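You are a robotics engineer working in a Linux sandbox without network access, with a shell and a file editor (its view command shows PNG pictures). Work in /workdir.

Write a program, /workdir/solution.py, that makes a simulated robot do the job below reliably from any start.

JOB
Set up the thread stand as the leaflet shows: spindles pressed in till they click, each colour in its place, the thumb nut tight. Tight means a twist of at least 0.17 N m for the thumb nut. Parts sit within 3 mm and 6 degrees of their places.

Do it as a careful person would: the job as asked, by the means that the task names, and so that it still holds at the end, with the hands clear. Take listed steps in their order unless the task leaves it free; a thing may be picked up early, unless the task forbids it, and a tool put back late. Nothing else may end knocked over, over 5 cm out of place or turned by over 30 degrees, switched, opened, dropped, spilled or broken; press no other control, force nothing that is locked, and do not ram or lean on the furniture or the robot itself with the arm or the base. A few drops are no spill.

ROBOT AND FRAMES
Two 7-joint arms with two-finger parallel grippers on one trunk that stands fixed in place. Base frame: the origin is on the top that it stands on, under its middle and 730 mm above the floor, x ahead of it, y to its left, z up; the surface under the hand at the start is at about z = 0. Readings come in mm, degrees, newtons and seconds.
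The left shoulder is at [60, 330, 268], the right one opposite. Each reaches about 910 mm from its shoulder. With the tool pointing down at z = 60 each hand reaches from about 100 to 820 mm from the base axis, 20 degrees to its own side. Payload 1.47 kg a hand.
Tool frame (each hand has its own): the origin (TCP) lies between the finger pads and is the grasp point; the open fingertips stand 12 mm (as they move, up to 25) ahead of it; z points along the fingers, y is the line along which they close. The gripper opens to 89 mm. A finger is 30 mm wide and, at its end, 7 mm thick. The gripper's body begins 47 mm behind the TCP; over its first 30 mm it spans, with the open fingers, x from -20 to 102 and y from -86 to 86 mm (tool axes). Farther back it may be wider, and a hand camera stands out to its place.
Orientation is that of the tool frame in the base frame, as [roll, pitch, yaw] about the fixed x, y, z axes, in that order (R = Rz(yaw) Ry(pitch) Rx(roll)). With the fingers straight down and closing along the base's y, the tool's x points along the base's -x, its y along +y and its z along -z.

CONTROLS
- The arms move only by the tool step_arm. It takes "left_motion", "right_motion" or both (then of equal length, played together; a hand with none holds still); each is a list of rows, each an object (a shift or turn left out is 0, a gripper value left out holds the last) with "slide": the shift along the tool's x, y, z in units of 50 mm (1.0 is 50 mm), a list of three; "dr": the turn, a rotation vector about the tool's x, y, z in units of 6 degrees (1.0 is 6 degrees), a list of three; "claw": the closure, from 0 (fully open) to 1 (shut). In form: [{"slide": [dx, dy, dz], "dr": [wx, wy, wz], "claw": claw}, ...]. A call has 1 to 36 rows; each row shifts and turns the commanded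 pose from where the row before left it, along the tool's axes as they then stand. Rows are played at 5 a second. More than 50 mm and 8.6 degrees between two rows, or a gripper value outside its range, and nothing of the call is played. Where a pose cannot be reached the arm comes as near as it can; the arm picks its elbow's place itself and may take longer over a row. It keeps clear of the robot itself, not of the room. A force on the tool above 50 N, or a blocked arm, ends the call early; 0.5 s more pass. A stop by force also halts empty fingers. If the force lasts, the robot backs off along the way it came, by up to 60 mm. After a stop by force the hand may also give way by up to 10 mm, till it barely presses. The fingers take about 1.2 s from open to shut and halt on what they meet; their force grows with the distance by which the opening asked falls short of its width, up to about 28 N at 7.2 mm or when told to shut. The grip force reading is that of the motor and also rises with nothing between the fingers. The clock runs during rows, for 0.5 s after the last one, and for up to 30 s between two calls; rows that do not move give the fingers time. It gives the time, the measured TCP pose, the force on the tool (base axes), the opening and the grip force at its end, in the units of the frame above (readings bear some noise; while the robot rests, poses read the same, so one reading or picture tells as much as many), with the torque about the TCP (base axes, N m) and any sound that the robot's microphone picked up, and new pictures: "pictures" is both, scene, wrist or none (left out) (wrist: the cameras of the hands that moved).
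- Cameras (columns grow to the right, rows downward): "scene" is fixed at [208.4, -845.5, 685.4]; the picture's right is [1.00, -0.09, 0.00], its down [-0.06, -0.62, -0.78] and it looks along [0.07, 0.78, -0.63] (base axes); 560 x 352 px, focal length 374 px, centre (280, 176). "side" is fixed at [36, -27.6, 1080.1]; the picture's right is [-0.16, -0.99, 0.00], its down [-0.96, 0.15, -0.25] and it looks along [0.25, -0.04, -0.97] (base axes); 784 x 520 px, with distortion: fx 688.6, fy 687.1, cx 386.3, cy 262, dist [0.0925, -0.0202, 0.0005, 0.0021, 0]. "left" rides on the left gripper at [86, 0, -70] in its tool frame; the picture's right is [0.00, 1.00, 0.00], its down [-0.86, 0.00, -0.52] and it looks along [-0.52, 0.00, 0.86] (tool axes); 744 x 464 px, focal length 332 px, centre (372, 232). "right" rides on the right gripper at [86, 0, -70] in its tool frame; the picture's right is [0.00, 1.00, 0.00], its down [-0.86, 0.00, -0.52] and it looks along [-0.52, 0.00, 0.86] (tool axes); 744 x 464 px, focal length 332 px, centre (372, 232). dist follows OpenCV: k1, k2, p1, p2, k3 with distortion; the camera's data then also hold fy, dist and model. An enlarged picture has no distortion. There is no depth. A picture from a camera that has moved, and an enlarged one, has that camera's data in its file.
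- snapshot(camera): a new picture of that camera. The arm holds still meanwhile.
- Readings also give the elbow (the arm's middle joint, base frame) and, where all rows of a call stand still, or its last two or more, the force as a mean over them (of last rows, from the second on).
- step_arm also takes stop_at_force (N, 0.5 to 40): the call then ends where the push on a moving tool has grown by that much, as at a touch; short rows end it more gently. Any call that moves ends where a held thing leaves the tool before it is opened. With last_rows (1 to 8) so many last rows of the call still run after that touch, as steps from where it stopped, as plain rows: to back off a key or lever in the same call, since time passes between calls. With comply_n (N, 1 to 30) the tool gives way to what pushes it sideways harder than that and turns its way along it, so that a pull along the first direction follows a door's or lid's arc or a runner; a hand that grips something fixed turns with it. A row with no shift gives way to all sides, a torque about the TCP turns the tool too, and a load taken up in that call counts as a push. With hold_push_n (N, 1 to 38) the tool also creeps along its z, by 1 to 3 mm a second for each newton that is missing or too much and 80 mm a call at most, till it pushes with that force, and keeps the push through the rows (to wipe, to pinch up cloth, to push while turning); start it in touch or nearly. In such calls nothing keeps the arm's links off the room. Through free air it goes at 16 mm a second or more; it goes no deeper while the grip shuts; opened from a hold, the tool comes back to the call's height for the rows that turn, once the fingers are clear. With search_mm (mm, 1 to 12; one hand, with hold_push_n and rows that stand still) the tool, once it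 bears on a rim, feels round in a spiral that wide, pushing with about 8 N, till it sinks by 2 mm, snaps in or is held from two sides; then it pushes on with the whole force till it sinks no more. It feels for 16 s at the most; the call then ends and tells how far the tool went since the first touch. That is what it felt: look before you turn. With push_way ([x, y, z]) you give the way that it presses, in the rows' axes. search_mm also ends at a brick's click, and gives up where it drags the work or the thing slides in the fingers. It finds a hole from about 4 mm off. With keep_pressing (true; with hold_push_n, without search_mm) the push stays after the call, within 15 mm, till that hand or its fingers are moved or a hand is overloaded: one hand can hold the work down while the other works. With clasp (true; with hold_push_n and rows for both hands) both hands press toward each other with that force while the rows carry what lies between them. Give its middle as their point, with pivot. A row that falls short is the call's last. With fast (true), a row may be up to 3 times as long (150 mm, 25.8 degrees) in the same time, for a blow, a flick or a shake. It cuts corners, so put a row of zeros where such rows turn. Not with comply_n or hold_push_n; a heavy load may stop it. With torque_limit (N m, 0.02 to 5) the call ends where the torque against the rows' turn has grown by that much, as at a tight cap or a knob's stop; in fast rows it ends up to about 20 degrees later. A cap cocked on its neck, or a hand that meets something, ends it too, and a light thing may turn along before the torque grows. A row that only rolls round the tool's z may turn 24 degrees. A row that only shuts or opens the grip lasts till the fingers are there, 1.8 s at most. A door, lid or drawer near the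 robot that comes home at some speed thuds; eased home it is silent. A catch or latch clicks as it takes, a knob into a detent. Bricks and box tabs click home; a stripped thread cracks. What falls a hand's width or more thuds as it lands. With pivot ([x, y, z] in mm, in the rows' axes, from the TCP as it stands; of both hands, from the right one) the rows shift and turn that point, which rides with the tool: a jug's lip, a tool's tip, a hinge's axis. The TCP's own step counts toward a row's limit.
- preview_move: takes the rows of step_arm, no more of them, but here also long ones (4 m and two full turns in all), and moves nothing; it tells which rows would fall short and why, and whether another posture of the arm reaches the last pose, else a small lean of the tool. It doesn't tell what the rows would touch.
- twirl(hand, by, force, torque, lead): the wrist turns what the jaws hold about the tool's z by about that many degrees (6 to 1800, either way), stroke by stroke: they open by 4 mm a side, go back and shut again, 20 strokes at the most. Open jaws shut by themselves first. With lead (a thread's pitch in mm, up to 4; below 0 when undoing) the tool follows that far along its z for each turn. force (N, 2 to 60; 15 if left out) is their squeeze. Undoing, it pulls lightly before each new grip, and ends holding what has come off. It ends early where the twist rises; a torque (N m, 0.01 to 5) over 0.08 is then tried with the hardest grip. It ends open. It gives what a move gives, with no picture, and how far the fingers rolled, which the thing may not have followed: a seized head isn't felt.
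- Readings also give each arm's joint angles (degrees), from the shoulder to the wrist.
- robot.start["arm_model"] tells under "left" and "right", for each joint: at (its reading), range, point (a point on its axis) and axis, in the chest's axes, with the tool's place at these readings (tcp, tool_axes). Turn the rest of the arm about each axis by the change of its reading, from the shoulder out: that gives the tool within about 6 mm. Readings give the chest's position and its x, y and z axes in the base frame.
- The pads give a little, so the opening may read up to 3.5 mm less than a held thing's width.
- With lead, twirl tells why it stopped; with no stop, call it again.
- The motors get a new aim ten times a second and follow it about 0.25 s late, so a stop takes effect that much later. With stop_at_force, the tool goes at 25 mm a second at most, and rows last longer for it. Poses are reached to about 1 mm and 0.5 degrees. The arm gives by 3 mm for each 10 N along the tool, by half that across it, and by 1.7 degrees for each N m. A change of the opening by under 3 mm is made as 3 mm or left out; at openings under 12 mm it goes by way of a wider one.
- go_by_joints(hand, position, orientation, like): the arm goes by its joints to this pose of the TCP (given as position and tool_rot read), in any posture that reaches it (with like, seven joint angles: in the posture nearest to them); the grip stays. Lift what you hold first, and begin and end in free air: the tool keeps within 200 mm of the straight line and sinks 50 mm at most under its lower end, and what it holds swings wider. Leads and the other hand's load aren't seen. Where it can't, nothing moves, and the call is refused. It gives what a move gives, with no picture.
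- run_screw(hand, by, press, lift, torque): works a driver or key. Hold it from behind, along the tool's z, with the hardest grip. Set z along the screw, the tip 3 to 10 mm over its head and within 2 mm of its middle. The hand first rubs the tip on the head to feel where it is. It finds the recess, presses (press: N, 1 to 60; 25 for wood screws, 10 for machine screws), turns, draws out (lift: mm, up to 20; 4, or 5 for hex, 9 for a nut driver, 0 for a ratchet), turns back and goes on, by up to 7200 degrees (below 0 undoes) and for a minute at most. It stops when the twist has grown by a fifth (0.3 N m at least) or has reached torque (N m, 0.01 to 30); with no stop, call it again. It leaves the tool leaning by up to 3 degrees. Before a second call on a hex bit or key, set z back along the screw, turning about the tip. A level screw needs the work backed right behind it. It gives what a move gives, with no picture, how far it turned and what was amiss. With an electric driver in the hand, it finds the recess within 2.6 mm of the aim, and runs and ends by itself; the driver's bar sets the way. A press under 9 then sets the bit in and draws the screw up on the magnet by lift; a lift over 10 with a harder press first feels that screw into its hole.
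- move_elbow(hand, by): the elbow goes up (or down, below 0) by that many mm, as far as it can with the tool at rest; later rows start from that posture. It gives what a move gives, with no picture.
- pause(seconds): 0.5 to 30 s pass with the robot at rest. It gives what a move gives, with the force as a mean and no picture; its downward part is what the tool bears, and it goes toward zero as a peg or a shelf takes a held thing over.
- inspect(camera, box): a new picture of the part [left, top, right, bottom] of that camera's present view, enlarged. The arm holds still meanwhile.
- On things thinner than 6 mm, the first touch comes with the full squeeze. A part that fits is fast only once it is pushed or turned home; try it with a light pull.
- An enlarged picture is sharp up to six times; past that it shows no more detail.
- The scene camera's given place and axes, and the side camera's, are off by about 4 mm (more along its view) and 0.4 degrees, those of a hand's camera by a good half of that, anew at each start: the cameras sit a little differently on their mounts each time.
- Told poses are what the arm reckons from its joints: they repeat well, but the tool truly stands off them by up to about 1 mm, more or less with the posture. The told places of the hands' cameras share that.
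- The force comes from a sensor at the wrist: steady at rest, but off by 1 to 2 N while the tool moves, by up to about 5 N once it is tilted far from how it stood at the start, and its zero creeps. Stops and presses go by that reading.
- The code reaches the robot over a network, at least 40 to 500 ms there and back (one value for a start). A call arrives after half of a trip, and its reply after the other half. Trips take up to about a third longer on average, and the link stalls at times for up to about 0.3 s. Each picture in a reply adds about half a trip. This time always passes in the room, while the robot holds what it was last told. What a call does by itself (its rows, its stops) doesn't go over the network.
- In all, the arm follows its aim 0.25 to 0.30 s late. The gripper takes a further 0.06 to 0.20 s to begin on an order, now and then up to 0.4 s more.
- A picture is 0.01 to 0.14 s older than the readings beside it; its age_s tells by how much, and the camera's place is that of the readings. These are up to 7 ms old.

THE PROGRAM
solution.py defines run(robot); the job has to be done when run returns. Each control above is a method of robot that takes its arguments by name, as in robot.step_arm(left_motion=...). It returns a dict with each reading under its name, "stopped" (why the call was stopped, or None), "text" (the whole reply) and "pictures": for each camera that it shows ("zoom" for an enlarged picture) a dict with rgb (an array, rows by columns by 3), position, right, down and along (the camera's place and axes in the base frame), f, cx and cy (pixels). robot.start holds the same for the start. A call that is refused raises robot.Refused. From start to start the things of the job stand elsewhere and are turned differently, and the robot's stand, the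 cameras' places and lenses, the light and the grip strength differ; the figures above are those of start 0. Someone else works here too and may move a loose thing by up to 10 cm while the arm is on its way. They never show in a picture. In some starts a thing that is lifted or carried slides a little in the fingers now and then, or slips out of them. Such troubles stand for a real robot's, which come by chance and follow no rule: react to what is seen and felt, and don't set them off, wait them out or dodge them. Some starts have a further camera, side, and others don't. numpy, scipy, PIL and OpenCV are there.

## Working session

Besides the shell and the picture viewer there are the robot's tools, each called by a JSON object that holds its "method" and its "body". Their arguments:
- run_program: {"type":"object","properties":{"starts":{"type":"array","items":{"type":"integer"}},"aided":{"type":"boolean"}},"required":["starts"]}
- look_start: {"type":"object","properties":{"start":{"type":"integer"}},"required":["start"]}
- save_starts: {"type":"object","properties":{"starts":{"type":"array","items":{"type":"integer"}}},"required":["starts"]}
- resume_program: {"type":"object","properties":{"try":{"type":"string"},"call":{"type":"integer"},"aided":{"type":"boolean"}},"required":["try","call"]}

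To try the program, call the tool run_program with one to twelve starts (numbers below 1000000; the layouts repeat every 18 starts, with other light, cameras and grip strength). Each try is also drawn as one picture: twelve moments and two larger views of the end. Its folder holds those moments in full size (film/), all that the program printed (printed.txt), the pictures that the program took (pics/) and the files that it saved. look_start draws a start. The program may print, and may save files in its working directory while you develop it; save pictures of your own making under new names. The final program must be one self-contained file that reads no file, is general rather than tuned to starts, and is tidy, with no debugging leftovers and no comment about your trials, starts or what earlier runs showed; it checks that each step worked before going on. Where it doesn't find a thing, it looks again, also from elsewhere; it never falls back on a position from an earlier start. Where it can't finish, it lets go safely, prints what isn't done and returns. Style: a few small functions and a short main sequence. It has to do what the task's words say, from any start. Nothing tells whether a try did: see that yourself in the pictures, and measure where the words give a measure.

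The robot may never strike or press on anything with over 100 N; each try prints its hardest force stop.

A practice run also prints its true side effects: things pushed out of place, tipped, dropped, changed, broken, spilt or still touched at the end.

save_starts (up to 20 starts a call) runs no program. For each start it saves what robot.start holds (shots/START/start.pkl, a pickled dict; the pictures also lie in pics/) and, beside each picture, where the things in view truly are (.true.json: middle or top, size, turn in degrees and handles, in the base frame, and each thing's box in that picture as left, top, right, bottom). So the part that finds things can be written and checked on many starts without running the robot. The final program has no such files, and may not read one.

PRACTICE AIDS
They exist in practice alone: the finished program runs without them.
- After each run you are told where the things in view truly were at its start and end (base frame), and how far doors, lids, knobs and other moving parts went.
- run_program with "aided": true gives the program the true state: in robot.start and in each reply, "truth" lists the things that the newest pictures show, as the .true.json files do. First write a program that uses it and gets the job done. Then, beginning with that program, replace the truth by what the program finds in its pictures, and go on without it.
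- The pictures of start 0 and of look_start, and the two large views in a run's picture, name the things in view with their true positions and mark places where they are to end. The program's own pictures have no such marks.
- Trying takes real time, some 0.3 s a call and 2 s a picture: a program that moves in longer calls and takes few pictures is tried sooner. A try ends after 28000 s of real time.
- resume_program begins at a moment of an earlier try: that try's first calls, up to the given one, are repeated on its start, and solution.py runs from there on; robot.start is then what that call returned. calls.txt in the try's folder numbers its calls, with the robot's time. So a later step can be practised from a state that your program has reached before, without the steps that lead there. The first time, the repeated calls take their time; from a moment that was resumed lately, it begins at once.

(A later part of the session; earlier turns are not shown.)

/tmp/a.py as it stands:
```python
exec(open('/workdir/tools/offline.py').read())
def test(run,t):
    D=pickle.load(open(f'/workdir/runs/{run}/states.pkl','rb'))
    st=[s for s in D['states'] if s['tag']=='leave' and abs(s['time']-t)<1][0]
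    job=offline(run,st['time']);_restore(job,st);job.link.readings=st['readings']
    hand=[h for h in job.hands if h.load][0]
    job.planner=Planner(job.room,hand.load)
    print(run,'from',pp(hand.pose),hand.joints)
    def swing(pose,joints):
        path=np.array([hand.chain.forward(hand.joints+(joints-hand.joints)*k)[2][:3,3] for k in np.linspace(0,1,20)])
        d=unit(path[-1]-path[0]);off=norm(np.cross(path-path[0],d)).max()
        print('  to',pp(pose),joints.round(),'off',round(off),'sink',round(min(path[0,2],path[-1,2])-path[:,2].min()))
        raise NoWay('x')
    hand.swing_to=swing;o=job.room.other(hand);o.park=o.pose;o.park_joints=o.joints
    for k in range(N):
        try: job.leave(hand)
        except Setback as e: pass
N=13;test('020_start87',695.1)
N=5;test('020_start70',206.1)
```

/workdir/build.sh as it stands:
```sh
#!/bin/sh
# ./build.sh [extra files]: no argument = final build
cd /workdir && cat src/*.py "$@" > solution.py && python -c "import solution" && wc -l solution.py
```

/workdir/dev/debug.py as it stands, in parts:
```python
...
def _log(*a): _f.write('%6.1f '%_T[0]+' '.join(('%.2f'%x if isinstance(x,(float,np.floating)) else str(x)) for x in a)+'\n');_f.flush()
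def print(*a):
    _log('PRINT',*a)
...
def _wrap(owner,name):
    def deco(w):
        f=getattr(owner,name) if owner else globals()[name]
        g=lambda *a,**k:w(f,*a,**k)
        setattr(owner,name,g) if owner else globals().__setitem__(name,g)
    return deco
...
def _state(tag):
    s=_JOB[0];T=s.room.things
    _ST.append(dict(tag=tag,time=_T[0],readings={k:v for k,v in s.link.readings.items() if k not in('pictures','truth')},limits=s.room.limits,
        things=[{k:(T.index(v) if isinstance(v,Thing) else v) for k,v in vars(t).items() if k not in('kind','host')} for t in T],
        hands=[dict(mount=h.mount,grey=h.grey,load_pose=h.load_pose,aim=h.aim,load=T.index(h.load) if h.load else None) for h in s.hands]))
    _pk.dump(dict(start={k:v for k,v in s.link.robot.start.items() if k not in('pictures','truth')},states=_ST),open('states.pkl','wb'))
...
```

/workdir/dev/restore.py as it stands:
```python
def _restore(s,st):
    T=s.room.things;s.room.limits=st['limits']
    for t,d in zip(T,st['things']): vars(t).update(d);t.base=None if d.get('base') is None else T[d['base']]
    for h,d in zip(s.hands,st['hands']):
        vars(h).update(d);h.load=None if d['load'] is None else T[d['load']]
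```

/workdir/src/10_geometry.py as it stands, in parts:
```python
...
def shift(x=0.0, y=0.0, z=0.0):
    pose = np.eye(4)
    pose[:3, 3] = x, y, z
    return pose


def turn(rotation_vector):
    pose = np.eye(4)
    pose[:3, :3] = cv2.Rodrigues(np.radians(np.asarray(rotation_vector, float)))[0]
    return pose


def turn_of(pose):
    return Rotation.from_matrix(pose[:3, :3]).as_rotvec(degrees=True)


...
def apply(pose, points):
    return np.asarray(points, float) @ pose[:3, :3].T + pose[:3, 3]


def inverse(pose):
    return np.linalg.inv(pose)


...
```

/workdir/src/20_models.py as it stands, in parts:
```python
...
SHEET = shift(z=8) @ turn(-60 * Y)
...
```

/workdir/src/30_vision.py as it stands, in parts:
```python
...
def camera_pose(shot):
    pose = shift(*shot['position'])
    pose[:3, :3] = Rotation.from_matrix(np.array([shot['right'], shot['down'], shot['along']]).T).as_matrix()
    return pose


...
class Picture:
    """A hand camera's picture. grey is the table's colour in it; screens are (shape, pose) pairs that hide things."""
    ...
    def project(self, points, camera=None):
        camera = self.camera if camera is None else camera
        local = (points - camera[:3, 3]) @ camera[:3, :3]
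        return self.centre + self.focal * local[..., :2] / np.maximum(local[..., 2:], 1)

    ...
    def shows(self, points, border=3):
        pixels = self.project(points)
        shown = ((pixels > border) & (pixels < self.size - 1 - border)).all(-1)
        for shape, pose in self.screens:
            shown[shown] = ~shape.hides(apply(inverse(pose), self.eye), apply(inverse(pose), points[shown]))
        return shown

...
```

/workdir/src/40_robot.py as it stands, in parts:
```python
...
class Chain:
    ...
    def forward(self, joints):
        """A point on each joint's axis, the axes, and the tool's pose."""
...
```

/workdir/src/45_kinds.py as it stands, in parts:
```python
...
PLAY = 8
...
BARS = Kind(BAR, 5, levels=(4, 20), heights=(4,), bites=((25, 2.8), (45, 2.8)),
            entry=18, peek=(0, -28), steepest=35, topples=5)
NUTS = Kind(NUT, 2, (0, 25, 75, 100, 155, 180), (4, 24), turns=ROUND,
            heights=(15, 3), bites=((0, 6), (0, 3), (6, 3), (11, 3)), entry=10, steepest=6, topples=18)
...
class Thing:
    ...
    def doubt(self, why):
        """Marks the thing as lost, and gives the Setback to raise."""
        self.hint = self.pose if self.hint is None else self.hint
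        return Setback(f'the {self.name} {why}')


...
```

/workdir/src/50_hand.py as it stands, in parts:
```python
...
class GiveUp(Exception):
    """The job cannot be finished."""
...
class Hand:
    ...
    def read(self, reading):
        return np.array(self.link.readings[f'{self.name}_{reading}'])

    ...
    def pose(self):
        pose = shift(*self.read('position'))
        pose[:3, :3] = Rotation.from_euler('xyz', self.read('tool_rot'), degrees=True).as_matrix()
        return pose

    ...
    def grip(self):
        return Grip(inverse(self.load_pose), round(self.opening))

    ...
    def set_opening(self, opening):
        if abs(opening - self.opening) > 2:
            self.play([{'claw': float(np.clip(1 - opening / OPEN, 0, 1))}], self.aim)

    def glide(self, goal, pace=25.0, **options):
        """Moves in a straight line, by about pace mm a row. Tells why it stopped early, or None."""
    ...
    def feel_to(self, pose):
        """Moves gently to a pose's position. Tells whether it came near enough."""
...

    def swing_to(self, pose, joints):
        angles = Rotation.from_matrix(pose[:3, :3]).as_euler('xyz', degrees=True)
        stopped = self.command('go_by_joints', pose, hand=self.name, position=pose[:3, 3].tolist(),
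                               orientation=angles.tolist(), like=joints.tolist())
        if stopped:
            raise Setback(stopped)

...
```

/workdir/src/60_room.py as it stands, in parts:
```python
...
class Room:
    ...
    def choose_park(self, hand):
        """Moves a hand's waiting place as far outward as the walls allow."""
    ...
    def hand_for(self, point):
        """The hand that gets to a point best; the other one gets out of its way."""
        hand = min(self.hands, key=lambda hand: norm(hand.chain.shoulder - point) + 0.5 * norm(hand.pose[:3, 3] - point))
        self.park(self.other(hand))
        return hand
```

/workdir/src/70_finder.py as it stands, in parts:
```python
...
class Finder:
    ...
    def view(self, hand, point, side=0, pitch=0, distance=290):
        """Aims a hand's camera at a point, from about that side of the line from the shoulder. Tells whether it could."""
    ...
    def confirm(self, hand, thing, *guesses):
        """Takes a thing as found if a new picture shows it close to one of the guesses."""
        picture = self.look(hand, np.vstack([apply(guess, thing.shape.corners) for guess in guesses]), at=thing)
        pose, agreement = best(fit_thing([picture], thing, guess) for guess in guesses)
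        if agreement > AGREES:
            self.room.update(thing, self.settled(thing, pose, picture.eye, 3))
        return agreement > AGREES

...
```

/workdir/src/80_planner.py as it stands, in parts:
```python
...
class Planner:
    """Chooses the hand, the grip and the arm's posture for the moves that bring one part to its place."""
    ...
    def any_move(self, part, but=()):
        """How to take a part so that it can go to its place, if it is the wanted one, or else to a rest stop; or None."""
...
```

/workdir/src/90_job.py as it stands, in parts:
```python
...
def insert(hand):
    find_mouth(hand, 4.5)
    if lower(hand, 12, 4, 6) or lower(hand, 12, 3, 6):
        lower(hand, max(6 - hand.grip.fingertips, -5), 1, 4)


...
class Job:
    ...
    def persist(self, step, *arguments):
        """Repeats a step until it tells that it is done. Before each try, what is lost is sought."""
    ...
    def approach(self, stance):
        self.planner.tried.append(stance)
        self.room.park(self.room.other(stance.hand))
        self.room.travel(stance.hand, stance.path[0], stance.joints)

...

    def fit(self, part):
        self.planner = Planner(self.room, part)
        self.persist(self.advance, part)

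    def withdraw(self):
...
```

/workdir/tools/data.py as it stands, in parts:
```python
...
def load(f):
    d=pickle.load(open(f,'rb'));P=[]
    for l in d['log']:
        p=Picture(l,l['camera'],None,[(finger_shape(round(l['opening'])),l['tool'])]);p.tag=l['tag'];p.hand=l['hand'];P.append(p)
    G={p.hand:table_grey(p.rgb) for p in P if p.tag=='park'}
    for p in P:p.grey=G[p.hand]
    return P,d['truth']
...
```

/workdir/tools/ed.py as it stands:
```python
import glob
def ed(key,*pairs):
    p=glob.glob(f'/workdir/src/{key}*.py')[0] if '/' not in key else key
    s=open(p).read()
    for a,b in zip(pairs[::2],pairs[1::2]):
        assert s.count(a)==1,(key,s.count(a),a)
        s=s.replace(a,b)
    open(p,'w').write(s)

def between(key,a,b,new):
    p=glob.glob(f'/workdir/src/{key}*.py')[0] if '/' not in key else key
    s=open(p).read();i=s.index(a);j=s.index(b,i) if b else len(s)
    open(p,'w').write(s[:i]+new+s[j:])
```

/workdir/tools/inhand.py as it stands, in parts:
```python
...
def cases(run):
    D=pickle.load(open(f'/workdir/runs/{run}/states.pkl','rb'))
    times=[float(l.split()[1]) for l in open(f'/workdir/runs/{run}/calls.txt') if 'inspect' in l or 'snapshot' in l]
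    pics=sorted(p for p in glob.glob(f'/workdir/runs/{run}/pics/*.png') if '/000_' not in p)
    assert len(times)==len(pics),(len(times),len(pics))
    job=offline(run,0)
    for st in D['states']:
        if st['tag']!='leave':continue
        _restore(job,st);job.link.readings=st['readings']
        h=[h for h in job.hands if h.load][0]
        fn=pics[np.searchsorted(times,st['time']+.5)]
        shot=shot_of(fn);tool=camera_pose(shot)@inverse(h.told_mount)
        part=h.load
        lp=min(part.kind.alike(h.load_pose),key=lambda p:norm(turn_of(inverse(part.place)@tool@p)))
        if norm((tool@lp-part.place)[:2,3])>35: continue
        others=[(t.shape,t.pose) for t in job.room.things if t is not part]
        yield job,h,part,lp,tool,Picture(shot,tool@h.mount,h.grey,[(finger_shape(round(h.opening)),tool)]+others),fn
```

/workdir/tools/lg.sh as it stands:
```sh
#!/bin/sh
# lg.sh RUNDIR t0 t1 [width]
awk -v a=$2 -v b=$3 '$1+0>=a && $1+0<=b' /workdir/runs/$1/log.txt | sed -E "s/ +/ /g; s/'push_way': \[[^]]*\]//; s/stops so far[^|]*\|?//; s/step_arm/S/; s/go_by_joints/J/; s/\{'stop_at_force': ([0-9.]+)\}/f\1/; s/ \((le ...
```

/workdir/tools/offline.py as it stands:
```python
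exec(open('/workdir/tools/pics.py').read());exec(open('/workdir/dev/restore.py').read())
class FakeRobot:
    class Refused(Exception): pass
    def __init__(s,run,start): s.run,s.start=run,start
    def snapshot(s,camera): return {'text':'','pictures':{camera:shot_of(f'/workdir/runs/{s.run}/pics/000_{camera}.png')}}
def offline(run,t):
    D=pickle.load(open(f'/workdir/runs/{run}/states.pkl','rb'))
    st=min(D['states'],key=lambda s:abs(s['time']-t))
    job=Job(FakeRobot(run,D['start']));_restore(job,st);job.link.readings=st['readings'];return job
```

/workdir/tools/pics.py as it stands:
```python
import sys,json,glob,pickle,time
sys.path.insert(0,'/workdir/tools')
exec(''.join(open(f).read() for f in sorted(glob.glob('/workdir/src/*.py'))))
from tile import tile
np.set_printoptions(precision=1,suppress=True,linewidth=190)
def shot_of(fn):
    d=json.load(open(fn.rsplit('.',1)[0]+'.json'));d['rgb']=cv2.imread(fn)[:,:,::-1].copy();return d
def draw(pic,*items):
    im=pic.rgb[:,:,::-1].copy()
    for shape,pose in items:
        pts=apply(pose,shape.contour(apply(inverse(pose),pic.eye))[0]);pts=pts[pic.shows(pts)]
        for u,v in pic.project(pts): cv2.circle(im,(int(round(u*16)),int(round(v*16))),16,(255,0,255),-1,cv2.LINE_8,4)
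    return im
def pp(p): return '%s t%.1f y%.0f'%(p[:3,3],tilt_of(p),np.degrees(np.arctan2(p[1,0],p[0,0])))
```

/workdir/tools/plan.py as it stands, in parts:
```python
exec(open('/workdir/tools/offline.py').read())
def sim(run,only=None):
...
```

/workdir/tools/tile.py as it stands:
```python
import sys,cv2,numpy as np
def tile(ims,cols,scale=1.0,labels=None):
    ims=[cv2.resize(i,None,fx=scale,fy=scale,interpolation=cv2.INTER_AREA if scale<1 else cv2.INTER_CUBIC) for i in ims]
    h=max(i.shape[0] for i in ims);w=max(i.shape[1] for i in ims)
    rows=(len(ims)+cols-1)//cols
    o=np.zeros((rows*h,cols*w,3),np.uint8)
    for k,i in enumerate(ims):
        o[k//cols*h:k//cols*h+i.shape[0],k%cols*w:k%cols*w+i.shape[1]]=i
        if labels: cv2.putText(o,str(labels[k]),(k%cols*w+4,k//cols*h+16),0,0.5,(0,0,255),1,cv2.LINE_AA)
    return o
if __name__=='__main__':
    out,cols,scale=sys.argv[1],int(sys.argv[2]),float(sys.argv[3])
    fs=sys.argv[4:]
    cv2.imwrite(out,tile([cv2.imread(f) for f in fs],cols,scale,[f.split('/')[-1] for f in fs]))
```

```bash
cd /workdir && sed -i 's/^    job.planner=Planner(job.room,hand.load)/    job.planner=Planner(job.room,hand.load);hand.load_home=hand.load.pose/' /tmp/a.py; python /tmp/a.py | tail -9; tools/lg.sh 020_start70 206 230 220 | tail -12
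```

```text
  to [281.2  38.4 205.1] t120.1 y-87 [ 72.  41.   0.  73. -22. 122. 157.] off 105 sink 0
  to [ 360.  -330.1  157.4] t168.0 y0 [ -0. -39.   0. 167.  -0.  41.  -0.] off 50 sink 2
  to [ 378.7 -397.7  108.5] t120.1 y34 [ -43.  -13.    0.  168.   88.   57. -150.] off 62 sink 4
020_start70 from [ 221.1 -216.4   76.9] t164.5 y178 [  45.9  -32.    -0.8  172.1  -14.    52.2 -122.4]
  to [ 289.6 -114.    73.1] t125.1 y-30 [ 75.   4.   0. 153. -62.  63. 155.] off 19 sink 0
  to [ 294.  -109.6   73.1] t125.1 y-60 [ 70.  17.   0. 134. -41.  76. 157.] off 15 sink 0
  to [ 300.  -108.    73.1] t125.1 y-90 [ 88.  30. -30. 119. -14.  83. 153.] off 13 sink 0
  to [ 210.  -138.    73.1] t125.1 y-90 [ 99.  20. -30. 133. -10.  81. 162.] off 12 sink 1
  to [ 220.4 -144.    73.1] t125.1 y-150 [ -13.   34.   55.  128.  -10.   87. -153.] off 19 sink 16
 206.1 PRINT Trying again: J was refused: it found no way there; nothing moved.
 206.1 PRINT Trying again: J was refused: it found no way there; nothing moved.
 206.1 PRINT Trying again: J was refused: it found no way there; nothing moved.
 217.5 J right 0 [ 220.6 -143.4 73.1] F [ 0.6 0.8 -0.7] T [-0.06, 0.11, 0.02] o 20.00 [ -13. 34. 55. 128. -10. 87. -153.] 
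 222.8 S right 21 f4 [ 220.7 -144.3 33.4] F [0.2 0.5 0.1] T [-0.04, 0.04, 0.04] o 20.00 stopped in row 21: FORCE
 224.1 S right 1 [ 220.7 -144.3 33.3] F [ 0.3 0.6 -0.2] T [-0.02, 0.04, 0.02] o 27.60 
 225.6 S right 4 [ 221.2 -144. 70.9] F [ 0.1 0.7 -0.6] T [-0.06, 0.06, 0.05] o 27.60 
 226.8 fit 76 confirm BOBBIN ag 0.94 [ 214.4 -147. 0.1] t0.9 y-150 moved [-0.4 0.9 -0.3] turned [-0.7 0.6 -0. ] 0.2s
 226.8 fit 77 confirm BOBBIN ag 0.49 [ 218.9 -145.8 5.9] t34.6 y-149 moved [ 5.5 3.2 -0.3] turned [-3. -1.1 -0.7] 0.3s
 226.8 confirm blue bobbin False err [ 0.9 -0.8 0.1] tilt 0
 226.8 PRINT Trying again: the blue bobbin is not where it was left.
 229.2 J right 0 [ 221.5 -143.4 190.2] F [ 0.5 0.6 -0.7] T [-0.05, 0.12, 0.01] o 27.60 [ -30. 21. 75. 124. -1. 103. -156.] 
```

```bash
cd /workdir && cat > /tmp/b.py <<'E'
import glob,re,numpy as np
rows=[]
for f in glob.glob('/workdir/runs/019*/log.txt')+glob.glob('/workdir/runs/020*/log.txt'):
    last={}
    for l in open(f):
        m=re.match(r'\s*([\d.]+)\s+go_by_joints (\w+) .* o [\d.]+ \[([-\d. ]+)\]',l)
        if m:
            j=np.array(m[3].split(),float)
            if m[2] in last: rows.append((np.abs(j-last[m[2]]),f.split('/')[3],m[1],last[m[2]],j))
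            last[m[2]]=j
for k in (0,4,6):
    print('joint',k+1)
    for r in sorted(rows,key=lambda r:-r[0][k])[:7]: print(' ',r[0][k],*r[1:])
E
python /tmp/b.py
```

```text
joint 1
  138.0 020_start87 684.7 [ 50.  -1.   0. 120.  -0.  60.  -0.] [-88. -26.  75. 149.  26.  90. 157.]
  135.0 019_start81 706.2 [ 72. -24.   0. 141.  -5.  79. -15.] [-63. -33.   0. 164.  -0.  49.   7.]
  130.0 020_start63 716.0 [ 66. -25.   0. 142.   1.  78.   4.] [-64. -33.   0. 164.  -0.  49.   2.]
  127.0 019_start63 742.1 [ 66. -25.   0. 142.   1.  78.   3.] [-61. -32.   0. 164.  -0.  48.  -2.]
  125.0 020_start70 937.6 [ 100.  -31.  -30.  115.  -15.   92. -123.] [-25. -44.   0. 132.   0.  80.  -0.]
  124.0 019_start70 1024.7 [  99.  -30.  -30.  114.  -14.   93. -116.] [-25. -44.   0. 132.   0.  80.  -0.]
  124.0 020_start88 938.4 [  99.  -30.  -30.  114.  -14.   92. -140.] [-25. -44.   0. 132.  -0.  80.  -0.]
joint 5
  148.0 020_start87 257.9 [   3.   14.    0.  107.   27.   67. -114.] [  79.  -57.  -75.  159. -121.   38.   81.]
  139.0 020_start87 721.0 [-35. -39.   0. 167.  -0.  41.  -0.] [  -7.   -1.    0.  152. -139.   36.  145.]
  139.0 020_start87 735.3 [  -7.   -1.    0.  152. -139.   36.  145.] [-15.   7.   0. 127.  -0.  47.  -5.]
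  121.0 020_start87 268.5 [  79.  -57.  -75.  159. -121.   38.   81.] [-35. -42.   0. 164.  -0.  45.  -0.]
  108.0 020_start61 283.4 [ 42.  31. -55. 143.  20.  85. 152.] [128. -16. -75. 164. -88.  70. 156.]
  107.0 019_start79 238.7 [ 41.  31. -55. 143.  20.  85. 152.] [128. -13. -75. 163. -87.  67. 157.]
  107.0 019_start61 264.2 [ 42.  31. -55. 143.  20.  84. 152.] [128. -13. -75. 163. -87.  67. 157.]
joint 7
  220.0 019_start50 285.8 [-46. -53.  30. 138.  16. 104. 151.] [-10. -32.  75. 156.  68.  37. -69.]
  214.0 019_start79 515.6 [ -11.   16.   75.  121.  -15.  112. -158.] [ 44.  20.   0. 101.  43.  80.  56.]
  201.0 020_start0 770.4 [ 43. -14.   0. 141. -15.  61. -56.] [ 58.   3.   0. 128. -36.  87. 145.]
  195.0 020_start87 257.9 [   3.   14.    0.  107.   27.   67. -114.] [  79.  -57.  -75.  159. -121.   38.   81.]
  193.0 019_start79 481.2 [ -16.  -49.   30.  154.   39.   93. -143.] [ -2. -56.  30. 159.  25.  75.  50.]
  193.0 019_start61 894.9 [ 41. -32.  30. 122. -21. 123. 130.] [ -4. -48.  30. 119.   9. 111. -63.]
  192.0 019_start79 456.8 [ -1. -55.  30. 158.  25.  75.  50.] [ -14.  -48.   30.  153.   39.   92. -142.]
```

```bash
cd /workdir && python - <<'E'
import sys
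sys.path.insert(0,'/workdir/tools')
from ed import *
ed('50','''    def swing_to(self, pose, joints):
''','''    def swing_to(self, pose, joints):
        """Goes to a pose by the joints; a wide swing is made in two halves."""
        if np.abs(joints - self.joints).max() > 135:
            halfway = (joints + self.joints) / 2
            self.swing_to(self.chain.forward(halfway)[2], halfway)
''')
E
sed -i 's/load_pose=h.load_pose,/load_pose=h.load_pose,load_home=h.load_home,park=h.park,park_joints=h.park_joints,/' dev/debug.py; cat tools/resume.py; ls dev
```

```text
import sys,pickle,base64,os
run,t=sys.argv[1],float(sys.argv[2])
D=pickle.load(open(f'/workdir/runs/{run}/states.pkl','rb'))
st=min(D['states'],key=lambda s:abs(s['time']-t))
calls=[l.split() for l in open(f'/workdir/runs/{run}/calls.txt')]
c=min((c for c in calls if c[3] not in('inspect','snapshot')),key=lambda c:abs(float(c[1])-st['time']))
open('/workdir/dev/_resume.py','w').write(open('/workdir/dev/restore.py').read()+f'''
import base64 as _b64
_RS,_R0=_pk.loads(_b64.b64decode({base64.b64encode(pickle.dumps((st,D["start"]["arm_model"])))!r}))
Job.survey=lambda s:_restore(s,_RS)
@_wrap(None,'run')
def _(f,robot):
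    robot.start.setdefault('arm_model',_R0);f(robot)
''')
os.system('/workdir/build.sh dev/debug.py dev/_resume.py '+' '.join(sys.argv[3:]))
print('resume',run,'call',c,st['tag'],st['time'])
debug.py
e1.py
e2.py
e3.py
e4.py
e5.py
e6.py
exp_prev.py
lib0.py
mounts.pkl
restore.py
s4.py
src_v0
src_v1
src_v2
src_v3
t1.py
t2.py
t3.py
t4.py
t5.py
t6.py
```

```bash
cd /workdir && cat > dev/stop1.py <<'E'

@_wrap(Job,'fit')
def _(f,s,part):
    was=part.done;f(s,part)
    if not was: raise GiveUp('test over')
E
python tools/resume.py 020_start87 695.1 dev/stop1.py
```

```text
1830 solution.py
resume 020_start87 call ['359', '695.1', 's', 'step_arm'] leave 695.1
```

{"method": "resume_program", "body": {"try": "020_start87", "call": 359, "aided": true}}

```text
start 87: the program ran to its end; ended at 696 s after 2 calls; force stops 0; side effects: stand yellow is still touched; picture: runs/021_start87/film.png
truly, at the start (base frame, mm): thread stand base middle [282.0, 14.0, 25.0], turned 179.0 degrees; cone holder middle [271.0, 236.0, 25.0], turned -30.0 degrees; red thread cone middle [337.0, -128.0, 47.0], turned 176.0 degrees; cone holder middle [462.0, 423.0, 22.0], turned -165.0 degrees; yellow thread cone middle [188.0, -303.0, 44.0], turned -6.0 degrees; cone holder middle [185.0, 411.0, 21.0], turned -124.0 degrees; blue thread cone middle [250.0, -124.0, 47.0], turned -145.0 degrees; red bobbin middle [464.0, -186.0, 6.0], turned 11.0 degrees; blue bobbin middle [346.0, -259.0, 14.0], turned -86.0 degrees; mast middle [405.0, 390.0, 107.0], turned -90.0 degrees; thread guide bar middle [410.0, -210.0, 25.0], turned -90.0 degrees; spindle middle [310.0, 405.0, 58.0], turned -90.0 degrees; spindle middle [310.0, 340.0, 58.0], turned -90.0 degrees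; spindle middle [310.0, 275.0, 58.0], turned -90.0 degrees; thumb nut middle [441.0, 258.0, 19.0], turned 108.0 degrees; leaflet middle [580.0, 65.0, 133.0], turned -90.0 degrees
truly, at the end (base frame, mm): thread stand base middle [282.0, 14.0, 25.0], turned 179.0 degrees; cone holder middle [357.0, 23.0, 49.0], turned -84.0 degrees; red thread cone middle [358.0, 24.0, 71.0], turned -172.0 degrees; cone holder middle [282.0, 24.0, 49.0], turned 127.0 degrees; yellow thread cone middle [217.0, -317.0, 75.0], turned -6.0 degrees; cone holder middle [206.0, 25.0, 49.0], turned 104.0 degrees; blue thread cone middle [250.0, -124.0, 47.0], turned -145.0 degrees; red bobbin middle [320.0, 60.0, 26.0], turned 8.0 degrees; blue bobbin middle [245.0, 62.0, 26.0], turned -48.0 degrees; mast middle [405.0, 390.0, 107.0], turned -90.0 degrees; thread guide bar middle [410.0, -210.0, 25.0], turned -90.0 degrees; spindle middle [207.0, 26.0, 70.0], turned -161.0 degrees; spindle middle [282.0, 24.0, 70.0], turned -138.0 degrees; spindle middle [357.0, 23.0, 70.0], turned -122.0 degrees; thumb nut middle [441.0, 258.0, 19.0], turned 108.0 degrees; parts board middle [325.0, -210.0, 10.0], turned -90.0 degrees
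TypeError: 'NoneType' object is not subscriptable
```

```bash
cd /workdir && cut -c1-200 runs/021_start87/log.txt | tail -30
```

```text
  File "solution.py", line 1829, in _
    was=part.done;f(s,part)
                  ~^^^^^^^^
  File "solution.py", line 1693, in fit
    self.persist(self.advance, part)
    ~~~~~~~~~~~~^^^^^^^^^^^^^^^^^^^^
  File "solution.py", line 1499, in persist
    if step(*arguments):
       ~~~~^^^^^^^^^^^^
  File "solution.py", line 1684, in advance
    self.leave(hand)
    ~~~~~~~~~~^^^^^^
  File "solution.py", line 1729, in <lambda>
    g=lambda *a,**k:w(f,*a,**k)
                    ~^^^^^^^^^^
  File "solution.py", line 1808, in _
    _state(_n);return f(*a,**k)
                      ~^^^^^^^^
  File "solution.py", line 1642, in leave
    return self.put_down(hand)
           ~~~~~~~~~~~~~^^^^^^
  File "solution.py", line 1623, in put_down
    for goals in (*self.planner.rest_stops(part), part.kind.alike(hand.load_home)):
                                                  ~~~~~~~~~~~~~~~^^^^^^^^^^^^^^^^
  File "solution.py", line 661, in alike
    pose = pose @ turn(-Z * np.degrees(np.arctan2(pose[2, 0], pose[2, 1])))
                                                  ~~~~^^^^^^
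TypeError: 'NoneType' object is not subscriptable

   0.0 END cpu 1.27
```

```bash
cd /workdir && cut -c1-200 runs/021_start87/log.txt | head -16; cat runs/021_start87/calls.txt | tail -5 | cut -c1-200
```

```text
   0.0 Traceback (most recent call last):
  File "solution.py", line 1811, in _
    try: f(robot)
         ~^^^^^^^
  File "solution.py", line 1711, in run
    job.fit(part)
    ~~~~~~~^^^^^^
  File "solution.py", line 1729, in <lambda>
    g=lambda *a,**k:w(f,*a,**k)
                    ~^^^^^^^^^^
  File "solution.py", line 1829, in _
    was=part.done;f(s,part)
                  ~^^^^^^^^
  File "solution.py", line 1693, in fit
    self.persist(self.advance, part)
    ~~~~~~~~~~~~^^^^^^^^^^^^^^^^^^^^
357 691.5 s step_arm
358 693.1 s step_arm
359 695.1 s step_arm
360 695.4 s snapshot
361 695.8 s snapshot
```

```bash
cd /workdir && cat > dev/stop1.py <<'E'

@_wrap(Job,'fit')
def _(f,s,part):
    if not part.done: f(s,part);raise GiveUp('test over')
E
cat >> dev/restore.py <<'E'
        if h.load and h.load_home is None: h.load_home=h.load.pose
E
python tools/resume.py 020_start87 695.1 dev/stop1.py
```

```text
1830 solution.py
resume 020_start87 call ['359', '695.1', 's', 'step_arm'] leave 695.1
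```

{"method": "resume_program", "body": {"try": "020_start87", "call": 359, "aided": true}}

```text
start 87: the program ran to its end; ended at 737 s after 20 calls; force stops 0; side effects: none; picture: runs/022_start87/film.png
truly, at the start (base frame, mm): thread stand base middle [282.0, 14.0, 25.0], turned 179.0 degrees; cone holder middle [271.0, 236.0, 25.0], turned -30.0 degrees; red thread cone middle [337.0, -128.0, 47.0], turned 176.0 degrees; cone holder middle [462.0, 423.0, 22.0], turned -165.0 degrees; yellow thread cone middle [188.0, -303.0, 44.0], turned -6.0 degrees; cone holder middle [185.0, 411.0, 21.0], turned -124.0 degrees; blue thread cone middle [250.0, -124.0, 47.0], turned -145.0 degrees; red bobbin middle [464.0, -186.0, 6.0], turned 11.0 degrees; blue bobbin middle [346.0, -259.0, 14.0], turned -86.0 degrees; mast middle [405.0, 390.0, 107.0], turned -90.0 degrees; thread guide bar middle [410.0, -210.0, 25.0], turned -90.0 degrees; spindle middle [310.0, 405.0, 58.0], turned -90.0 degrees; spindle middle [310.0, 340.0, 58.0], turned -90.0 degrees; spindle middle [310.0, 275.0, 58.0], turned -90.0 degrees; thumb nut middle [441.0, 258.0, 19.0], turned 108.0 degrees; leaflet middle [580.0, 65.0, 133.0], turned -90.0 degrees
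truly, at the end (base frame, mm): thread stand base middle [282.0, 14.0, 25.0], turned 179.0 degrees; red thread cone middle [358.0, 24.0, 71.0], turned -172.0 degrees; cone holder middle [282.0, 24.0, 49.0], turned 127.0 degrees; yellow thread cone middle [282.0, 24.0, 71.0], turned -72.0 degrees; cone holder middle [206.0, 25.0, 49.0], turned 104.0 degrees; blue thread cone middle [250.0, -124.0, 47.0], turned -145.0 degrees; red bobbin middle [320.0, 60.0, 26.0], turned 8.0 degrees; blue bobbin middle [245.0, 62.0, 26.0], turned -48.0 degrees; mast middle [405.0, 390.0, 107.0], turned -90.0 degrees; thread guide bar middle [410.0, -210.0, 25.0], turned -90.0 degrees; spindle middle [207.0, 26.0, 70.0], turned -161.0 degrees; spindle middle [282.0, 24.0, 70.0], turned -138.0 degrees; spindle middle [357.0, 23.0, 70.0], turned -122.0 degrees; thumb nut middle [441.0, 258.0, 19.0], turned 108.0 degrees; parts board middle [325.0, 340.0, 21.0], turned -90.0 degrees; parts board middle [325.0, -210.0, 10.0], turned -90.0 degrees
```

```bash
cd /workdir && tools/lg.sh 022_start87 0 800 170 | head -14
```

```text
 698.2 J left 0 [360.2 329.5 330.4] F [-0.5 0.5 -0.2] T [-0.08, -0.09, -0.02] o 36.50 [ -0. -46. 0. 141. 0. 73. -0.] 
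 702.9 J right 0 [ 344.9 -142.9 137.4] F [ 0. -0.3 -0.9] T [0.04, -0.01, -0.01] o 37.10 [-29. -37. 52. 156. 61. 58. 36.] 
 706.4 J right 0 [277.3 11.9 295.7] F [ 0.6 -0.6 -1.8] T [0.16, 0.0, 0.09] o 37.10 [ 28. -49. 30. 162. 97. 28. -86.] 
 706.4 PRINT Trying again: J was refused: it found no way there; nothing moved.
 708.7 J right 0 [283.4 10.8 204.7] F [ 0. -0.4 -2.2] T [0.21, 0.01, 0.0] o 37.10 [ 40. -23. 0. 159. 91. 44. -126.] 
 710.0 fit 1 measure_load CONE ag 0.84 [282.1 24.8 137.3] t0.3 y179 moved [ 0.1 -0.2 0.3] turned [0.1 0. 0. ] 0.4s
 710.0 fit 2 measure_load CONE ag 0.85 [282.1 24.8 137.3] t0.3 y179 moved [ 0.1 -0.2 0.4] turned [0.1 0. 0. ] 0.4s
 710.0 fit 3 measure_load CONE ag 0.83 [282.1 24.8 137.4] t0.3 y179 moved [ 0.1 -0.2 0.4] turned [0.1 0. 0. ] 0.6s
 710.0 fit 4 measure_hosts STAND ag 0.75 [282.2 14.4 0.6] t0.1 y179 moved [ 0.4 -0.3 -0.1] turned [ 0. -0. -0.3] 0.6s
 714.1 S right 2 [283. 11.2 197.6] F [ 0.2 -0.4 -1.9] T [0.17, 0.02, 0.03] o 37.10 
 715.5 S right 3 f4 [284. 10.6 191.7] F [ 0. -0.6 -1.8] T [0.17, 0.0, -0.01] o 37.10 
 718.4 S right 10 f3.5 [283.8 10.6 181.6] F [-0.1 -0.3 -2. ] T [0.18, 0.0, -0.02] o 37.10 
 718.4 lower yellow cone (81, 1, 3.5) True [-0.3 0.3 80.9]
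 722.8 S right 18 f6 [283.6 10.3 113.6] F [ 0. -0.6 -2. ] T [0.19, 0.01, -0.01] o 37.10 
```

```bash
cd /workdir && ls runs/020_start0 | grep -v '^f[0-9]'; ls runs/020_start0/film; grep -l -i crack runs/0*/log.txt; for d in runs/020_start*; do echo $d $(grep -E "confirm (mast|guide bar) True.*offset" $d/log.txt | sed -E 's/.*confirm (.*) True.*(y-?[0-9]+) (err|ERR).*offset/\1 \2/' ); done; grep -E "twirl" runs/020_start0/log.txt | cut -c1-330
```

```text
calls.txt
film
film.png
log.txt
pics
printed.txt
solution.py
states.pkl
00_0s.png
01_34s.png
02_64s.png
03_117s.png
04_155s.png
05_226s.png
06_282s.png
07_393s.png
08_487s.png
09_665s.png
10_778s.png
11_978s.png
runs/020_start0 mast y8 [-0.3 -0. 0.1] t0.1 y-0 guide bar y9 [ 0.1 0.6 -0.3] t0.1 y0
runs/020_start50 mast y-156 [0.1 0.5 0.7] t0.2 y-0 guide bar y-156 [-0.6 -0.2 0.1] t0.1 y0
runs/020_start61 mast y133 [-0.5 -0.1 0.2] t0.3 y-0 guide bar y133 [-0.9 -0. -0.8] t0.5 y-0
runs/020_start63 mast y-18 [ 0.1 -0.1 0.2] t0.0 y0 guide bar y-18 [-1.2 0. -0.7] t0.1 y0
runs/020_start70 mast y27 [ 0.4 0. -0.1] t0.1 y-0 guide bar y27 [ 0. 0.2 -0.4] t0.2 y0
runs/020_start82 mast y-160 [0.3 0.9 0.3] t0.2 y-0 guide bar y-160 [ 0.8 -0.3 0.2] t0.1 y-0
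runs/020_start83 mast y141 [-0.4 0.5 -0.4] t0.1 y-0 guide bar y141 [-0.3 -0.1 -0.9] t0.0 y-0
runs/020_start84 mast y-156 [0.6 1.2 0.3] t0.1 y-0 guide bar y-156 [-0.2 0.3 -0.5] t0.1 y-0
runs/020_start85 mast y177 [0. 1.4 0.4] t0.1 y-0 guide bar y177 [-0. -0.4 -0.4] t0.3 y-0
runs/020_start86 mast y-157 [0.1 1.3 0.4] t0.2 y-0 guide bar y-156 [ 0.1 -0.3 -0.5] t0.2 y-0
runs/020_start87 mast y179 [0.3 1.1 0.6] t0.2 y0 guide bar y179 [ 0.1 -0.1 -0. ] t0.1 y-0
runs/020_start88 mast y26 [-0.1 -0.1 0. ] t0.1 y-0 guide bar y27 [-0.2 -0.2 -0.3] t0.1 y0
 873.2    twirl left 0 {'by': 1800, 'lead': 1.0, 'torque': 0.23} [308.5 -53.8 245.4] F [ 0.1 -0.2 -0.4] T [0.04, 0.0, 0.01] o 34.40  fingers rolled: 1020.0 | strokes: 7
 935.4    twirl left 0 {'by': 1800, 'lead': 1.0, 'torque': 0.23} [309.  -56.3 242.3] F [ 0.1  0.1 -0.6] T [-0.01, 0.0, 0.01] o 34.40  fingers rolled: 900.0 | strokes: 6
 970.9    twirl left 0 {'by': 1800, 'lead': 1.0, 'torque': 0.23} [308.4 -55.7 242.2] F [ 0.1  0.2 -0.6] T [-0.02, 0.0, 0.01] o 34.40  fingers rolled: 241.0 | strokes: 4 | stopped: the twist at the wrist rose to the torque asked for
```

```bash
cd /workdir && python - <<'E'
import sys
sys.path.insert(0,'/workdir/tools')
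from ed import *
ed('90','''    def fit(self, part):
        self.planner = Planner(self.room, part)
        self.persist(self.advance, part)
''','''    def square_up(self, bar):
        """Tells whether the bar is square to the stand. If the nut has dragged it round, the flat pads pinch it straight."""
        hand = self.room.hand_for(bar.middle)
        if not (self.finder.view(hand, bar.middle) and self.finder.confirm(hand, bar, bar.pose, bar.pose @ turn(-5 * Z))):
            raise bar.doubt('is not where it was')
        twist = turn_of(inverse(self.stand.pose) @ bar.pose)[2]
        if abs(twist) < 3:
            return True
        stance = self.planner.any_move(bar)
        if not stance:
            raise GiveUp(f'no hand can set the {bar.name} straight')
        hand, wide = stance.hand, stance.grip.width + 2 * PLAY
        hand.set_opening(wide)
        self.approach(stance)
        tool = bar.pose @ turn(-twist * Z) @ stance.grip.tool
        hand.glide(tool @ shift(z=-30))
        if hand.feel_to(tool):
            hand.set_opening(0)
            hand.set_opening(wide)
        hand.glide(stance.path[0])
        return False

    def see_to(self, part, step):
        self.planner = Planner(self.room, part)
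        self.persist(step, part)
''','''            job.fit(part)
''','''            job.see_to(part, job.advance)
        job.see_to(job.parts[-2], job.square_up)
''')
E
cat > dev/stop1.py <<'E'

@_wrap(Job,'see_to')
def _(f,s,part,step):
    if not part.done: f(s,part,step);raise GiveUp('test over')
E
cat > dev/skipdone.py <<'E'

@_wrap(Job,'see_to')
def _(f,s,part,step):
    if not part.done or step!=s.advance: f(s,part,step)
@_wrap(Finder,'confirm')
def _(f,s,hand,thing,*a):
    r=f(s,hand,thing,*a)
    if thing.kind in (BARS,NUTS): _log('TRUTH',[(t['name'],t['centre'],t['turn']) for t in _TR if t['name'].split()[-1] in('base','mast','bar','nut')])
    return r
E
cat shots/0/pics/*left*.true.json | head -c 600; python - <<'E'
import pickle
D=pickle.load(open('/workdir/runs/020_start0/states.pkl','rb'))
print([(s['tag'],s['time']) for s in D['states']][-6:])
E
tail -12 runs/020_start0/calls.txt
```

```text
{"time_s": 0.0, "things": [{"name": "thread stand base", "centre": [315.0, -98.0, 25.0], "size": [250.0, 124.0, 50.0], "yaw": 9.0, "tilt": 0, "foot_top_z": [0.0, 50.0], "box": [40, 0, 227, 183]}, {"name": "cone holder", "centre": [374.0, 68.0, 21.0], "size": [34.0, 32.0, 34.0], "yaw": -92.0, "tilt": 16, "foot_top_z": [0.0, 42.0], "box": [272, 115, 306, 145]}, {"name": "red thread cone", "centre": [321.0, -353.0, 47.0], "size": [50.0, 50.0, 78.0], "yaw": 18.0, "tilt": 0, "foot_top_z": [8.0, 86.0]}, {"name": "cone holder", "centre": [424.0, 161.0, 25.0], "size": [34.0, 32.0, 34.0], "yaw": 49.0, [('leave', 684.2), ('take', 705.9), ('leave', 722.1), ('seek', 730.9), ('take', 780.7), ('leave', 797.3)]
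444 809.3 s step_arm
445 812.2 s step_arm
446 873.2 s twirl
447 874.4 s step_arm
448 935.4 s twirl
449 936.4 s step_arm
450 970.9 s twirl
451 972.1 s step_arm
452 973.6 s step_arm
453 974.8 s pause
454 975.0 s inspect
455 977.8 s go_by_joints
```

```bash
cd /workdir && sed -i "s/t\['turn'\]/t['yaw']/" dev/skipdone.py && cat > dev/nutdone.py <<'E'

@_wrap(Job,'survey')
def _(f,s):
    f(s)
    for h in s.hands: h.load=None;h.aim=h.pose;s.room.choose_park(h)
    n=s.parts[-1];n.pose,n.base,n.done=n.place,n.host,True
E
python tools/resume.py 020_start0 797.3 dev/skipdone.py dev/nutdone.py
```

```text
1864 solution.py
resume 020_start0 call ['436', '797.3', 's', 'step_arm'] leave 797.3
```

{"method": "resume_program", "body": {"try": "020_start0", "call": 453, "aided": true}}

```text
start 0: the program ran to its end; ended at 1011 s after 21 calls; force stops 0; side effects: none; picture: runs/023_start0/film.png
truly, at the start (base frame, mm): thread stand base middle [315.0, -98.0, 25.0], turned 9.0 degrees; cone holder middle [374.0, 68.0, 21.0], turned -92.0 degrees; red thread cone middle [321.0, -353.0, 47.0], turned 18.0 degrees; cone holder middle [424.0, 161.0, 25.0], turned 49.0 degrees; yellow thread cone middle [307.0, -447.0, 47.0], turned -84.0 degrees; cone holder middle [247.0, 234.0, 25.0], turned -112.0 degrees; blue thread cone middle [189.0, -266.0, 45.0], turned -175.0 degrees; red bobbin middle [188.0, -436.0, 11.0], turned 166.0 degrees; blue bobbin middle [278.0, -280.0, 14.0], turned 57.0 degrees; mast middle [405.0, 240.0, 107.0], turned -90.0 degrees; thread guide bar middle [397.0, -359.0, 25.0], turned -84.0 degrees; spindle middle [310.0, 255.0, 58.0], turned -90.0 degrees; spindle middle [310.0, 190.0, 58.0], turned -90.0 degrees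; spindle middle [310.0, 125.0, 58.0], turned -90.0 degrees; thumb nut middle [362.0, 287.0, 19.0], turned -64.0 degrees; leaflet middle [577.0, -63.0, 133.0], turned -91.0 degrees
truly, at the end (base frame, mm): thread stand base middle [315.0, -98.0, 25.0], turned 9.0 degrees; cone holder middle [317.0, -108.0, 49.0], turned -101.0 degrees; red thread cone middle [243.0, -119.0, 71.0], turned 68.0 degrees; cone holder middle [243.0, -120.0, 49.0], turned 29.0 degrees; yellow thread cone middle [317.0, -107.0, 71.0], turned -13.0 degrees; cone holder middle [391.0, -97.0, 49.0], turned -139.0 degrees; blue thread cone middle [391.0, -96.0, 71.0], turned -147.0 degrees; red bobbin middle [285.0, -150.0, 26.0], turned -95.0 degrees; blue bobbin middle [359.0, -139.0, 26.0], turned 39.0 degrees; mast middle [309.0, -56.0, 119.0], turned -169.0 degrees; thread guide bar middle [310.0, -68.0, 204.0], turned 9.0 degrees; spindle middle [391.0, -96.0, 70.0], turned -104.0 degrees; spindle middle [317.0, -108.0, 70.0], turned -119.0 degrees; spindle middle [242.0, -119.0, 70.0], turned -124.0 degrees; thumb nut middle [309.0, -56.0, 219.0], turned 168.0 degrees; parts board middle [313.0, -368.0, 10.0], turned -84.0 degrees
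```

```bash
cd /workdir && tools/lg.sh 023_start0 0 1800 230 | head -40
```

```text
 977.4 J left 0 [ 344.4 -122.4 380.8] F [ 0.1 0.1 -0.7] T [-0.01, 0.0, 0.02] o 42.40 [58. 13. 0. 75. 0. 91. -0.] 
 979.0 S left 1 [ 344.5 -122.1 380.7] F [ 0.1 0.2 -0.8] T [-0.03, 0.0, 0.01] o 88.80 
 980.2 fit 1 confirm BAR ag 0.91 [308.9 -55.2 199.4] t0.4 y4 moved [-0.4 1.1 -1. ] turned [-0. 0.4 -5.2] 0.6s
 980.2 fit 2 confirm BAR ag 0.90 [308.9 -55.2 199.4] t0.3 y4 moved [ 0.6 1.2 -1. ] turned [-0.1 0.3 -0.3] 0.5s
 980.2 confirm guide bar True [308.9 -55.2 199.4] t0.0 y4 err [ 0.6 1.4 -0.6] tilt 0 offset [ 0.8 1.1 -1. ] t0.1 y-5
 980.2 TRUTH [('thread stand base', [315.0, -98.0, 25.0], 9.0), ('mast', [309.0, -56.0, 119.0], -174.0), ('thread guide bar', [309.0, -68.0, 204.0], 3.0), ('thumb nut', [309.0, -56.0, 219.0], 162.0)]
 980.2 PLAN guide bar place [308.9 -55.2 199.4] t0.0 y4 0.5s right pitch 0 [-45. -0. 26.3] w 20 costs 9.40 0.60 [ 43. -14. 0. 126. -0. 67. 40.]
 983.7 S right 1 [ 306. -502.7 379.8] F [-0.7 -0.8 0.5] T [0.12, -0.1, 0.03] o 36.00 
 986.4 J left 0 [ 344.5 -122.3 425.1] F [-0.3 0.3 -0.6] T [-0.02, -0.05, 0.01] o 88.80 [ 58. 17. 0. 62. -0. 101. -0.] 
 988.8 J left 0 [357.3 371.8 425.6] F [-0.1 0.2 -0.6] T [-0.03, -0.05, 0.01] o 88.80 [ -8. -41. 0. 122. 0. 87. -0.] 
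 989.9 J left 0 [357.7 371.6 379.8] F [-0.1 0.2 -0.4] T [-0.02, -0.04, 0.02] o 88.80 [ -8. -44. 0. 132. 0. 80. -0.] 
 993.2 J right 0 [354.4 -53.2 257. ] F [-0.6 -0.6 0.4] T [0.09, -0.09, 0.0] o 36.00 [ 43. -14. 0. 126. -0. 67. 40.] 
 995.1 S right 2 [353.8 -48.5 256. ] F [-0.5 -0.6 0.5] T [0.1, -0.08, 0.0] o 36.00 
 997.4 S right 8 f5 [353.1 -47.9 225.7] F [-0.6 -0.7 0.6] T [0.12, -0.1, 0.0] o 36.00 
 998.9 S right 1 [353.1 -48.1 225.5] F [-0.4 -1.3 0.6] T [0.11, -0.09, -0.02] o 20.00 
1000.2 S right 1 [353.1 -48.1 225.5] F [-0.5 -0.7 0.7] T [0.11, -0.08, 0.0] o 36.00 
1001.4 S right 2 [353.5 -52. 257.1] F [-0.4 -0.6 0. ] T [0.11, -0.07, 0.0] o 36.00 
1003.1 J right 0 [350.2 -21.5 381.5] F [-0.6 -0.6 0.2] T [0.08, -0.09, -0.01] o 36.00 [ 47. -10. 0. 102. -0. 87. 0.] 
1004.9 S right 1 [349.7 -21.5 381.4] F [-0.5 -0.9 0.4] T [0.13, -0.08, -0.01] o 88.80 
1006.1 fit 3 confirm BAR ag 0.84 [306.9 -56.5 198.6] t0.4 y9 moved [-0.9 -1.2 -0.7] turned [-0.4 -0.1 5.5] 0.7s
1006.1 fit 4 confirm BAR ag 0.45 [307.6 -56.1 199.1] t0.3 y7 moved [ 0.5 -0.8 -0.3] turned [0.2 0.3 8.8] 0.6s
1006.1 confirm guide bar True [306.9 -56.5 198.7] t0.0 y9 err [-1.3 0.2 -1.3] tilt 0 offset [-1.4 0.1 -1.7] t0.1 y0
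1006.1 TRUTH [('thread stand base', [315.0, -98.0, 25.0], 9.0), ('mast', [309.0, -56.0, 119.0], -169.0), ('thread guide bar', [310.0, -68.0, 204.0], 9.0), ('thumb nut', [309.0, -56.0, 219.0], 168.0)]
1006.1 PRINT The thread stand is set up.
1010.6 J right 0 [ 305.3 -502.8 380.5] F [-0.5 -0.4 0.2] T [0.07, -0.07, 0.02] o 88.80 [-35. -44. 0. 132. 0. 80. -0.] 
1010.6 END cpu 6.64
```

```bash
cd /workdir && python - <<'E'
import sys
sys.path.insert(0,'/workdir/tools')
from ed import *
ed('90','turn(-twist * Z) @ stance.grip.tool','turn(-0.75 * twist * Z) @ stance.grip.tool')
E
cat > /tmp/l.py <<'E'
exec(open('/workdir/tools/pics.py').read())
ims=[]
for d in sorted(glob.glob('/workdir/runs/020_start*')):
    D=pickle.load(open(d+'/states.pkl','rb'));pose=D['states'][0]['things'][0]['pose']
    bestim=None
    for fn in sorted(glob.glob(d+'/pics/*.png'))[:14]:
        s=shot_of(fn)
        if 'right' not in s or 'scene' in fn or 'side' in fn: continue
        p=Picture(s,camera_pose(s))
        u,v=np.meshgrid(np.linspace(210,-210,480),np.linspace(297,0,340))
        pts=apply(pose@SHEET,np.dstack([v,u,0*u]).reshape(-1,3));px=p.project(pts).reshape(340,480,2).astype(np.float32)
        share=p.shows(pts).mean()
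        if bestim is None or share>bestim[0]: bestim=(share,cv2.remap(s['rgb'][:,:,::-1],px,None,cv2.INTER_LINEAR))
    im=bestim[1].copy();cv2.putText(im,d[-7:],(5,20),0,.7,(0,0,255),2);ims.append(im)
cv2.imwrite('/workdir/view/leaf020.png',np.vstack([np.hstack(ims[i:i+4]) for i in (0,4,8)]))
E
python /tmp/l.py; python -m pyflakes --version; python -m vulture --version; python -m pycodestyle --version; awk 'length>120' src/*.py | wc -l
```

```text
30
python3.13: No module named pyflakes
python3.13: No module named vulture
python3.13: No module named pycodestyle
```

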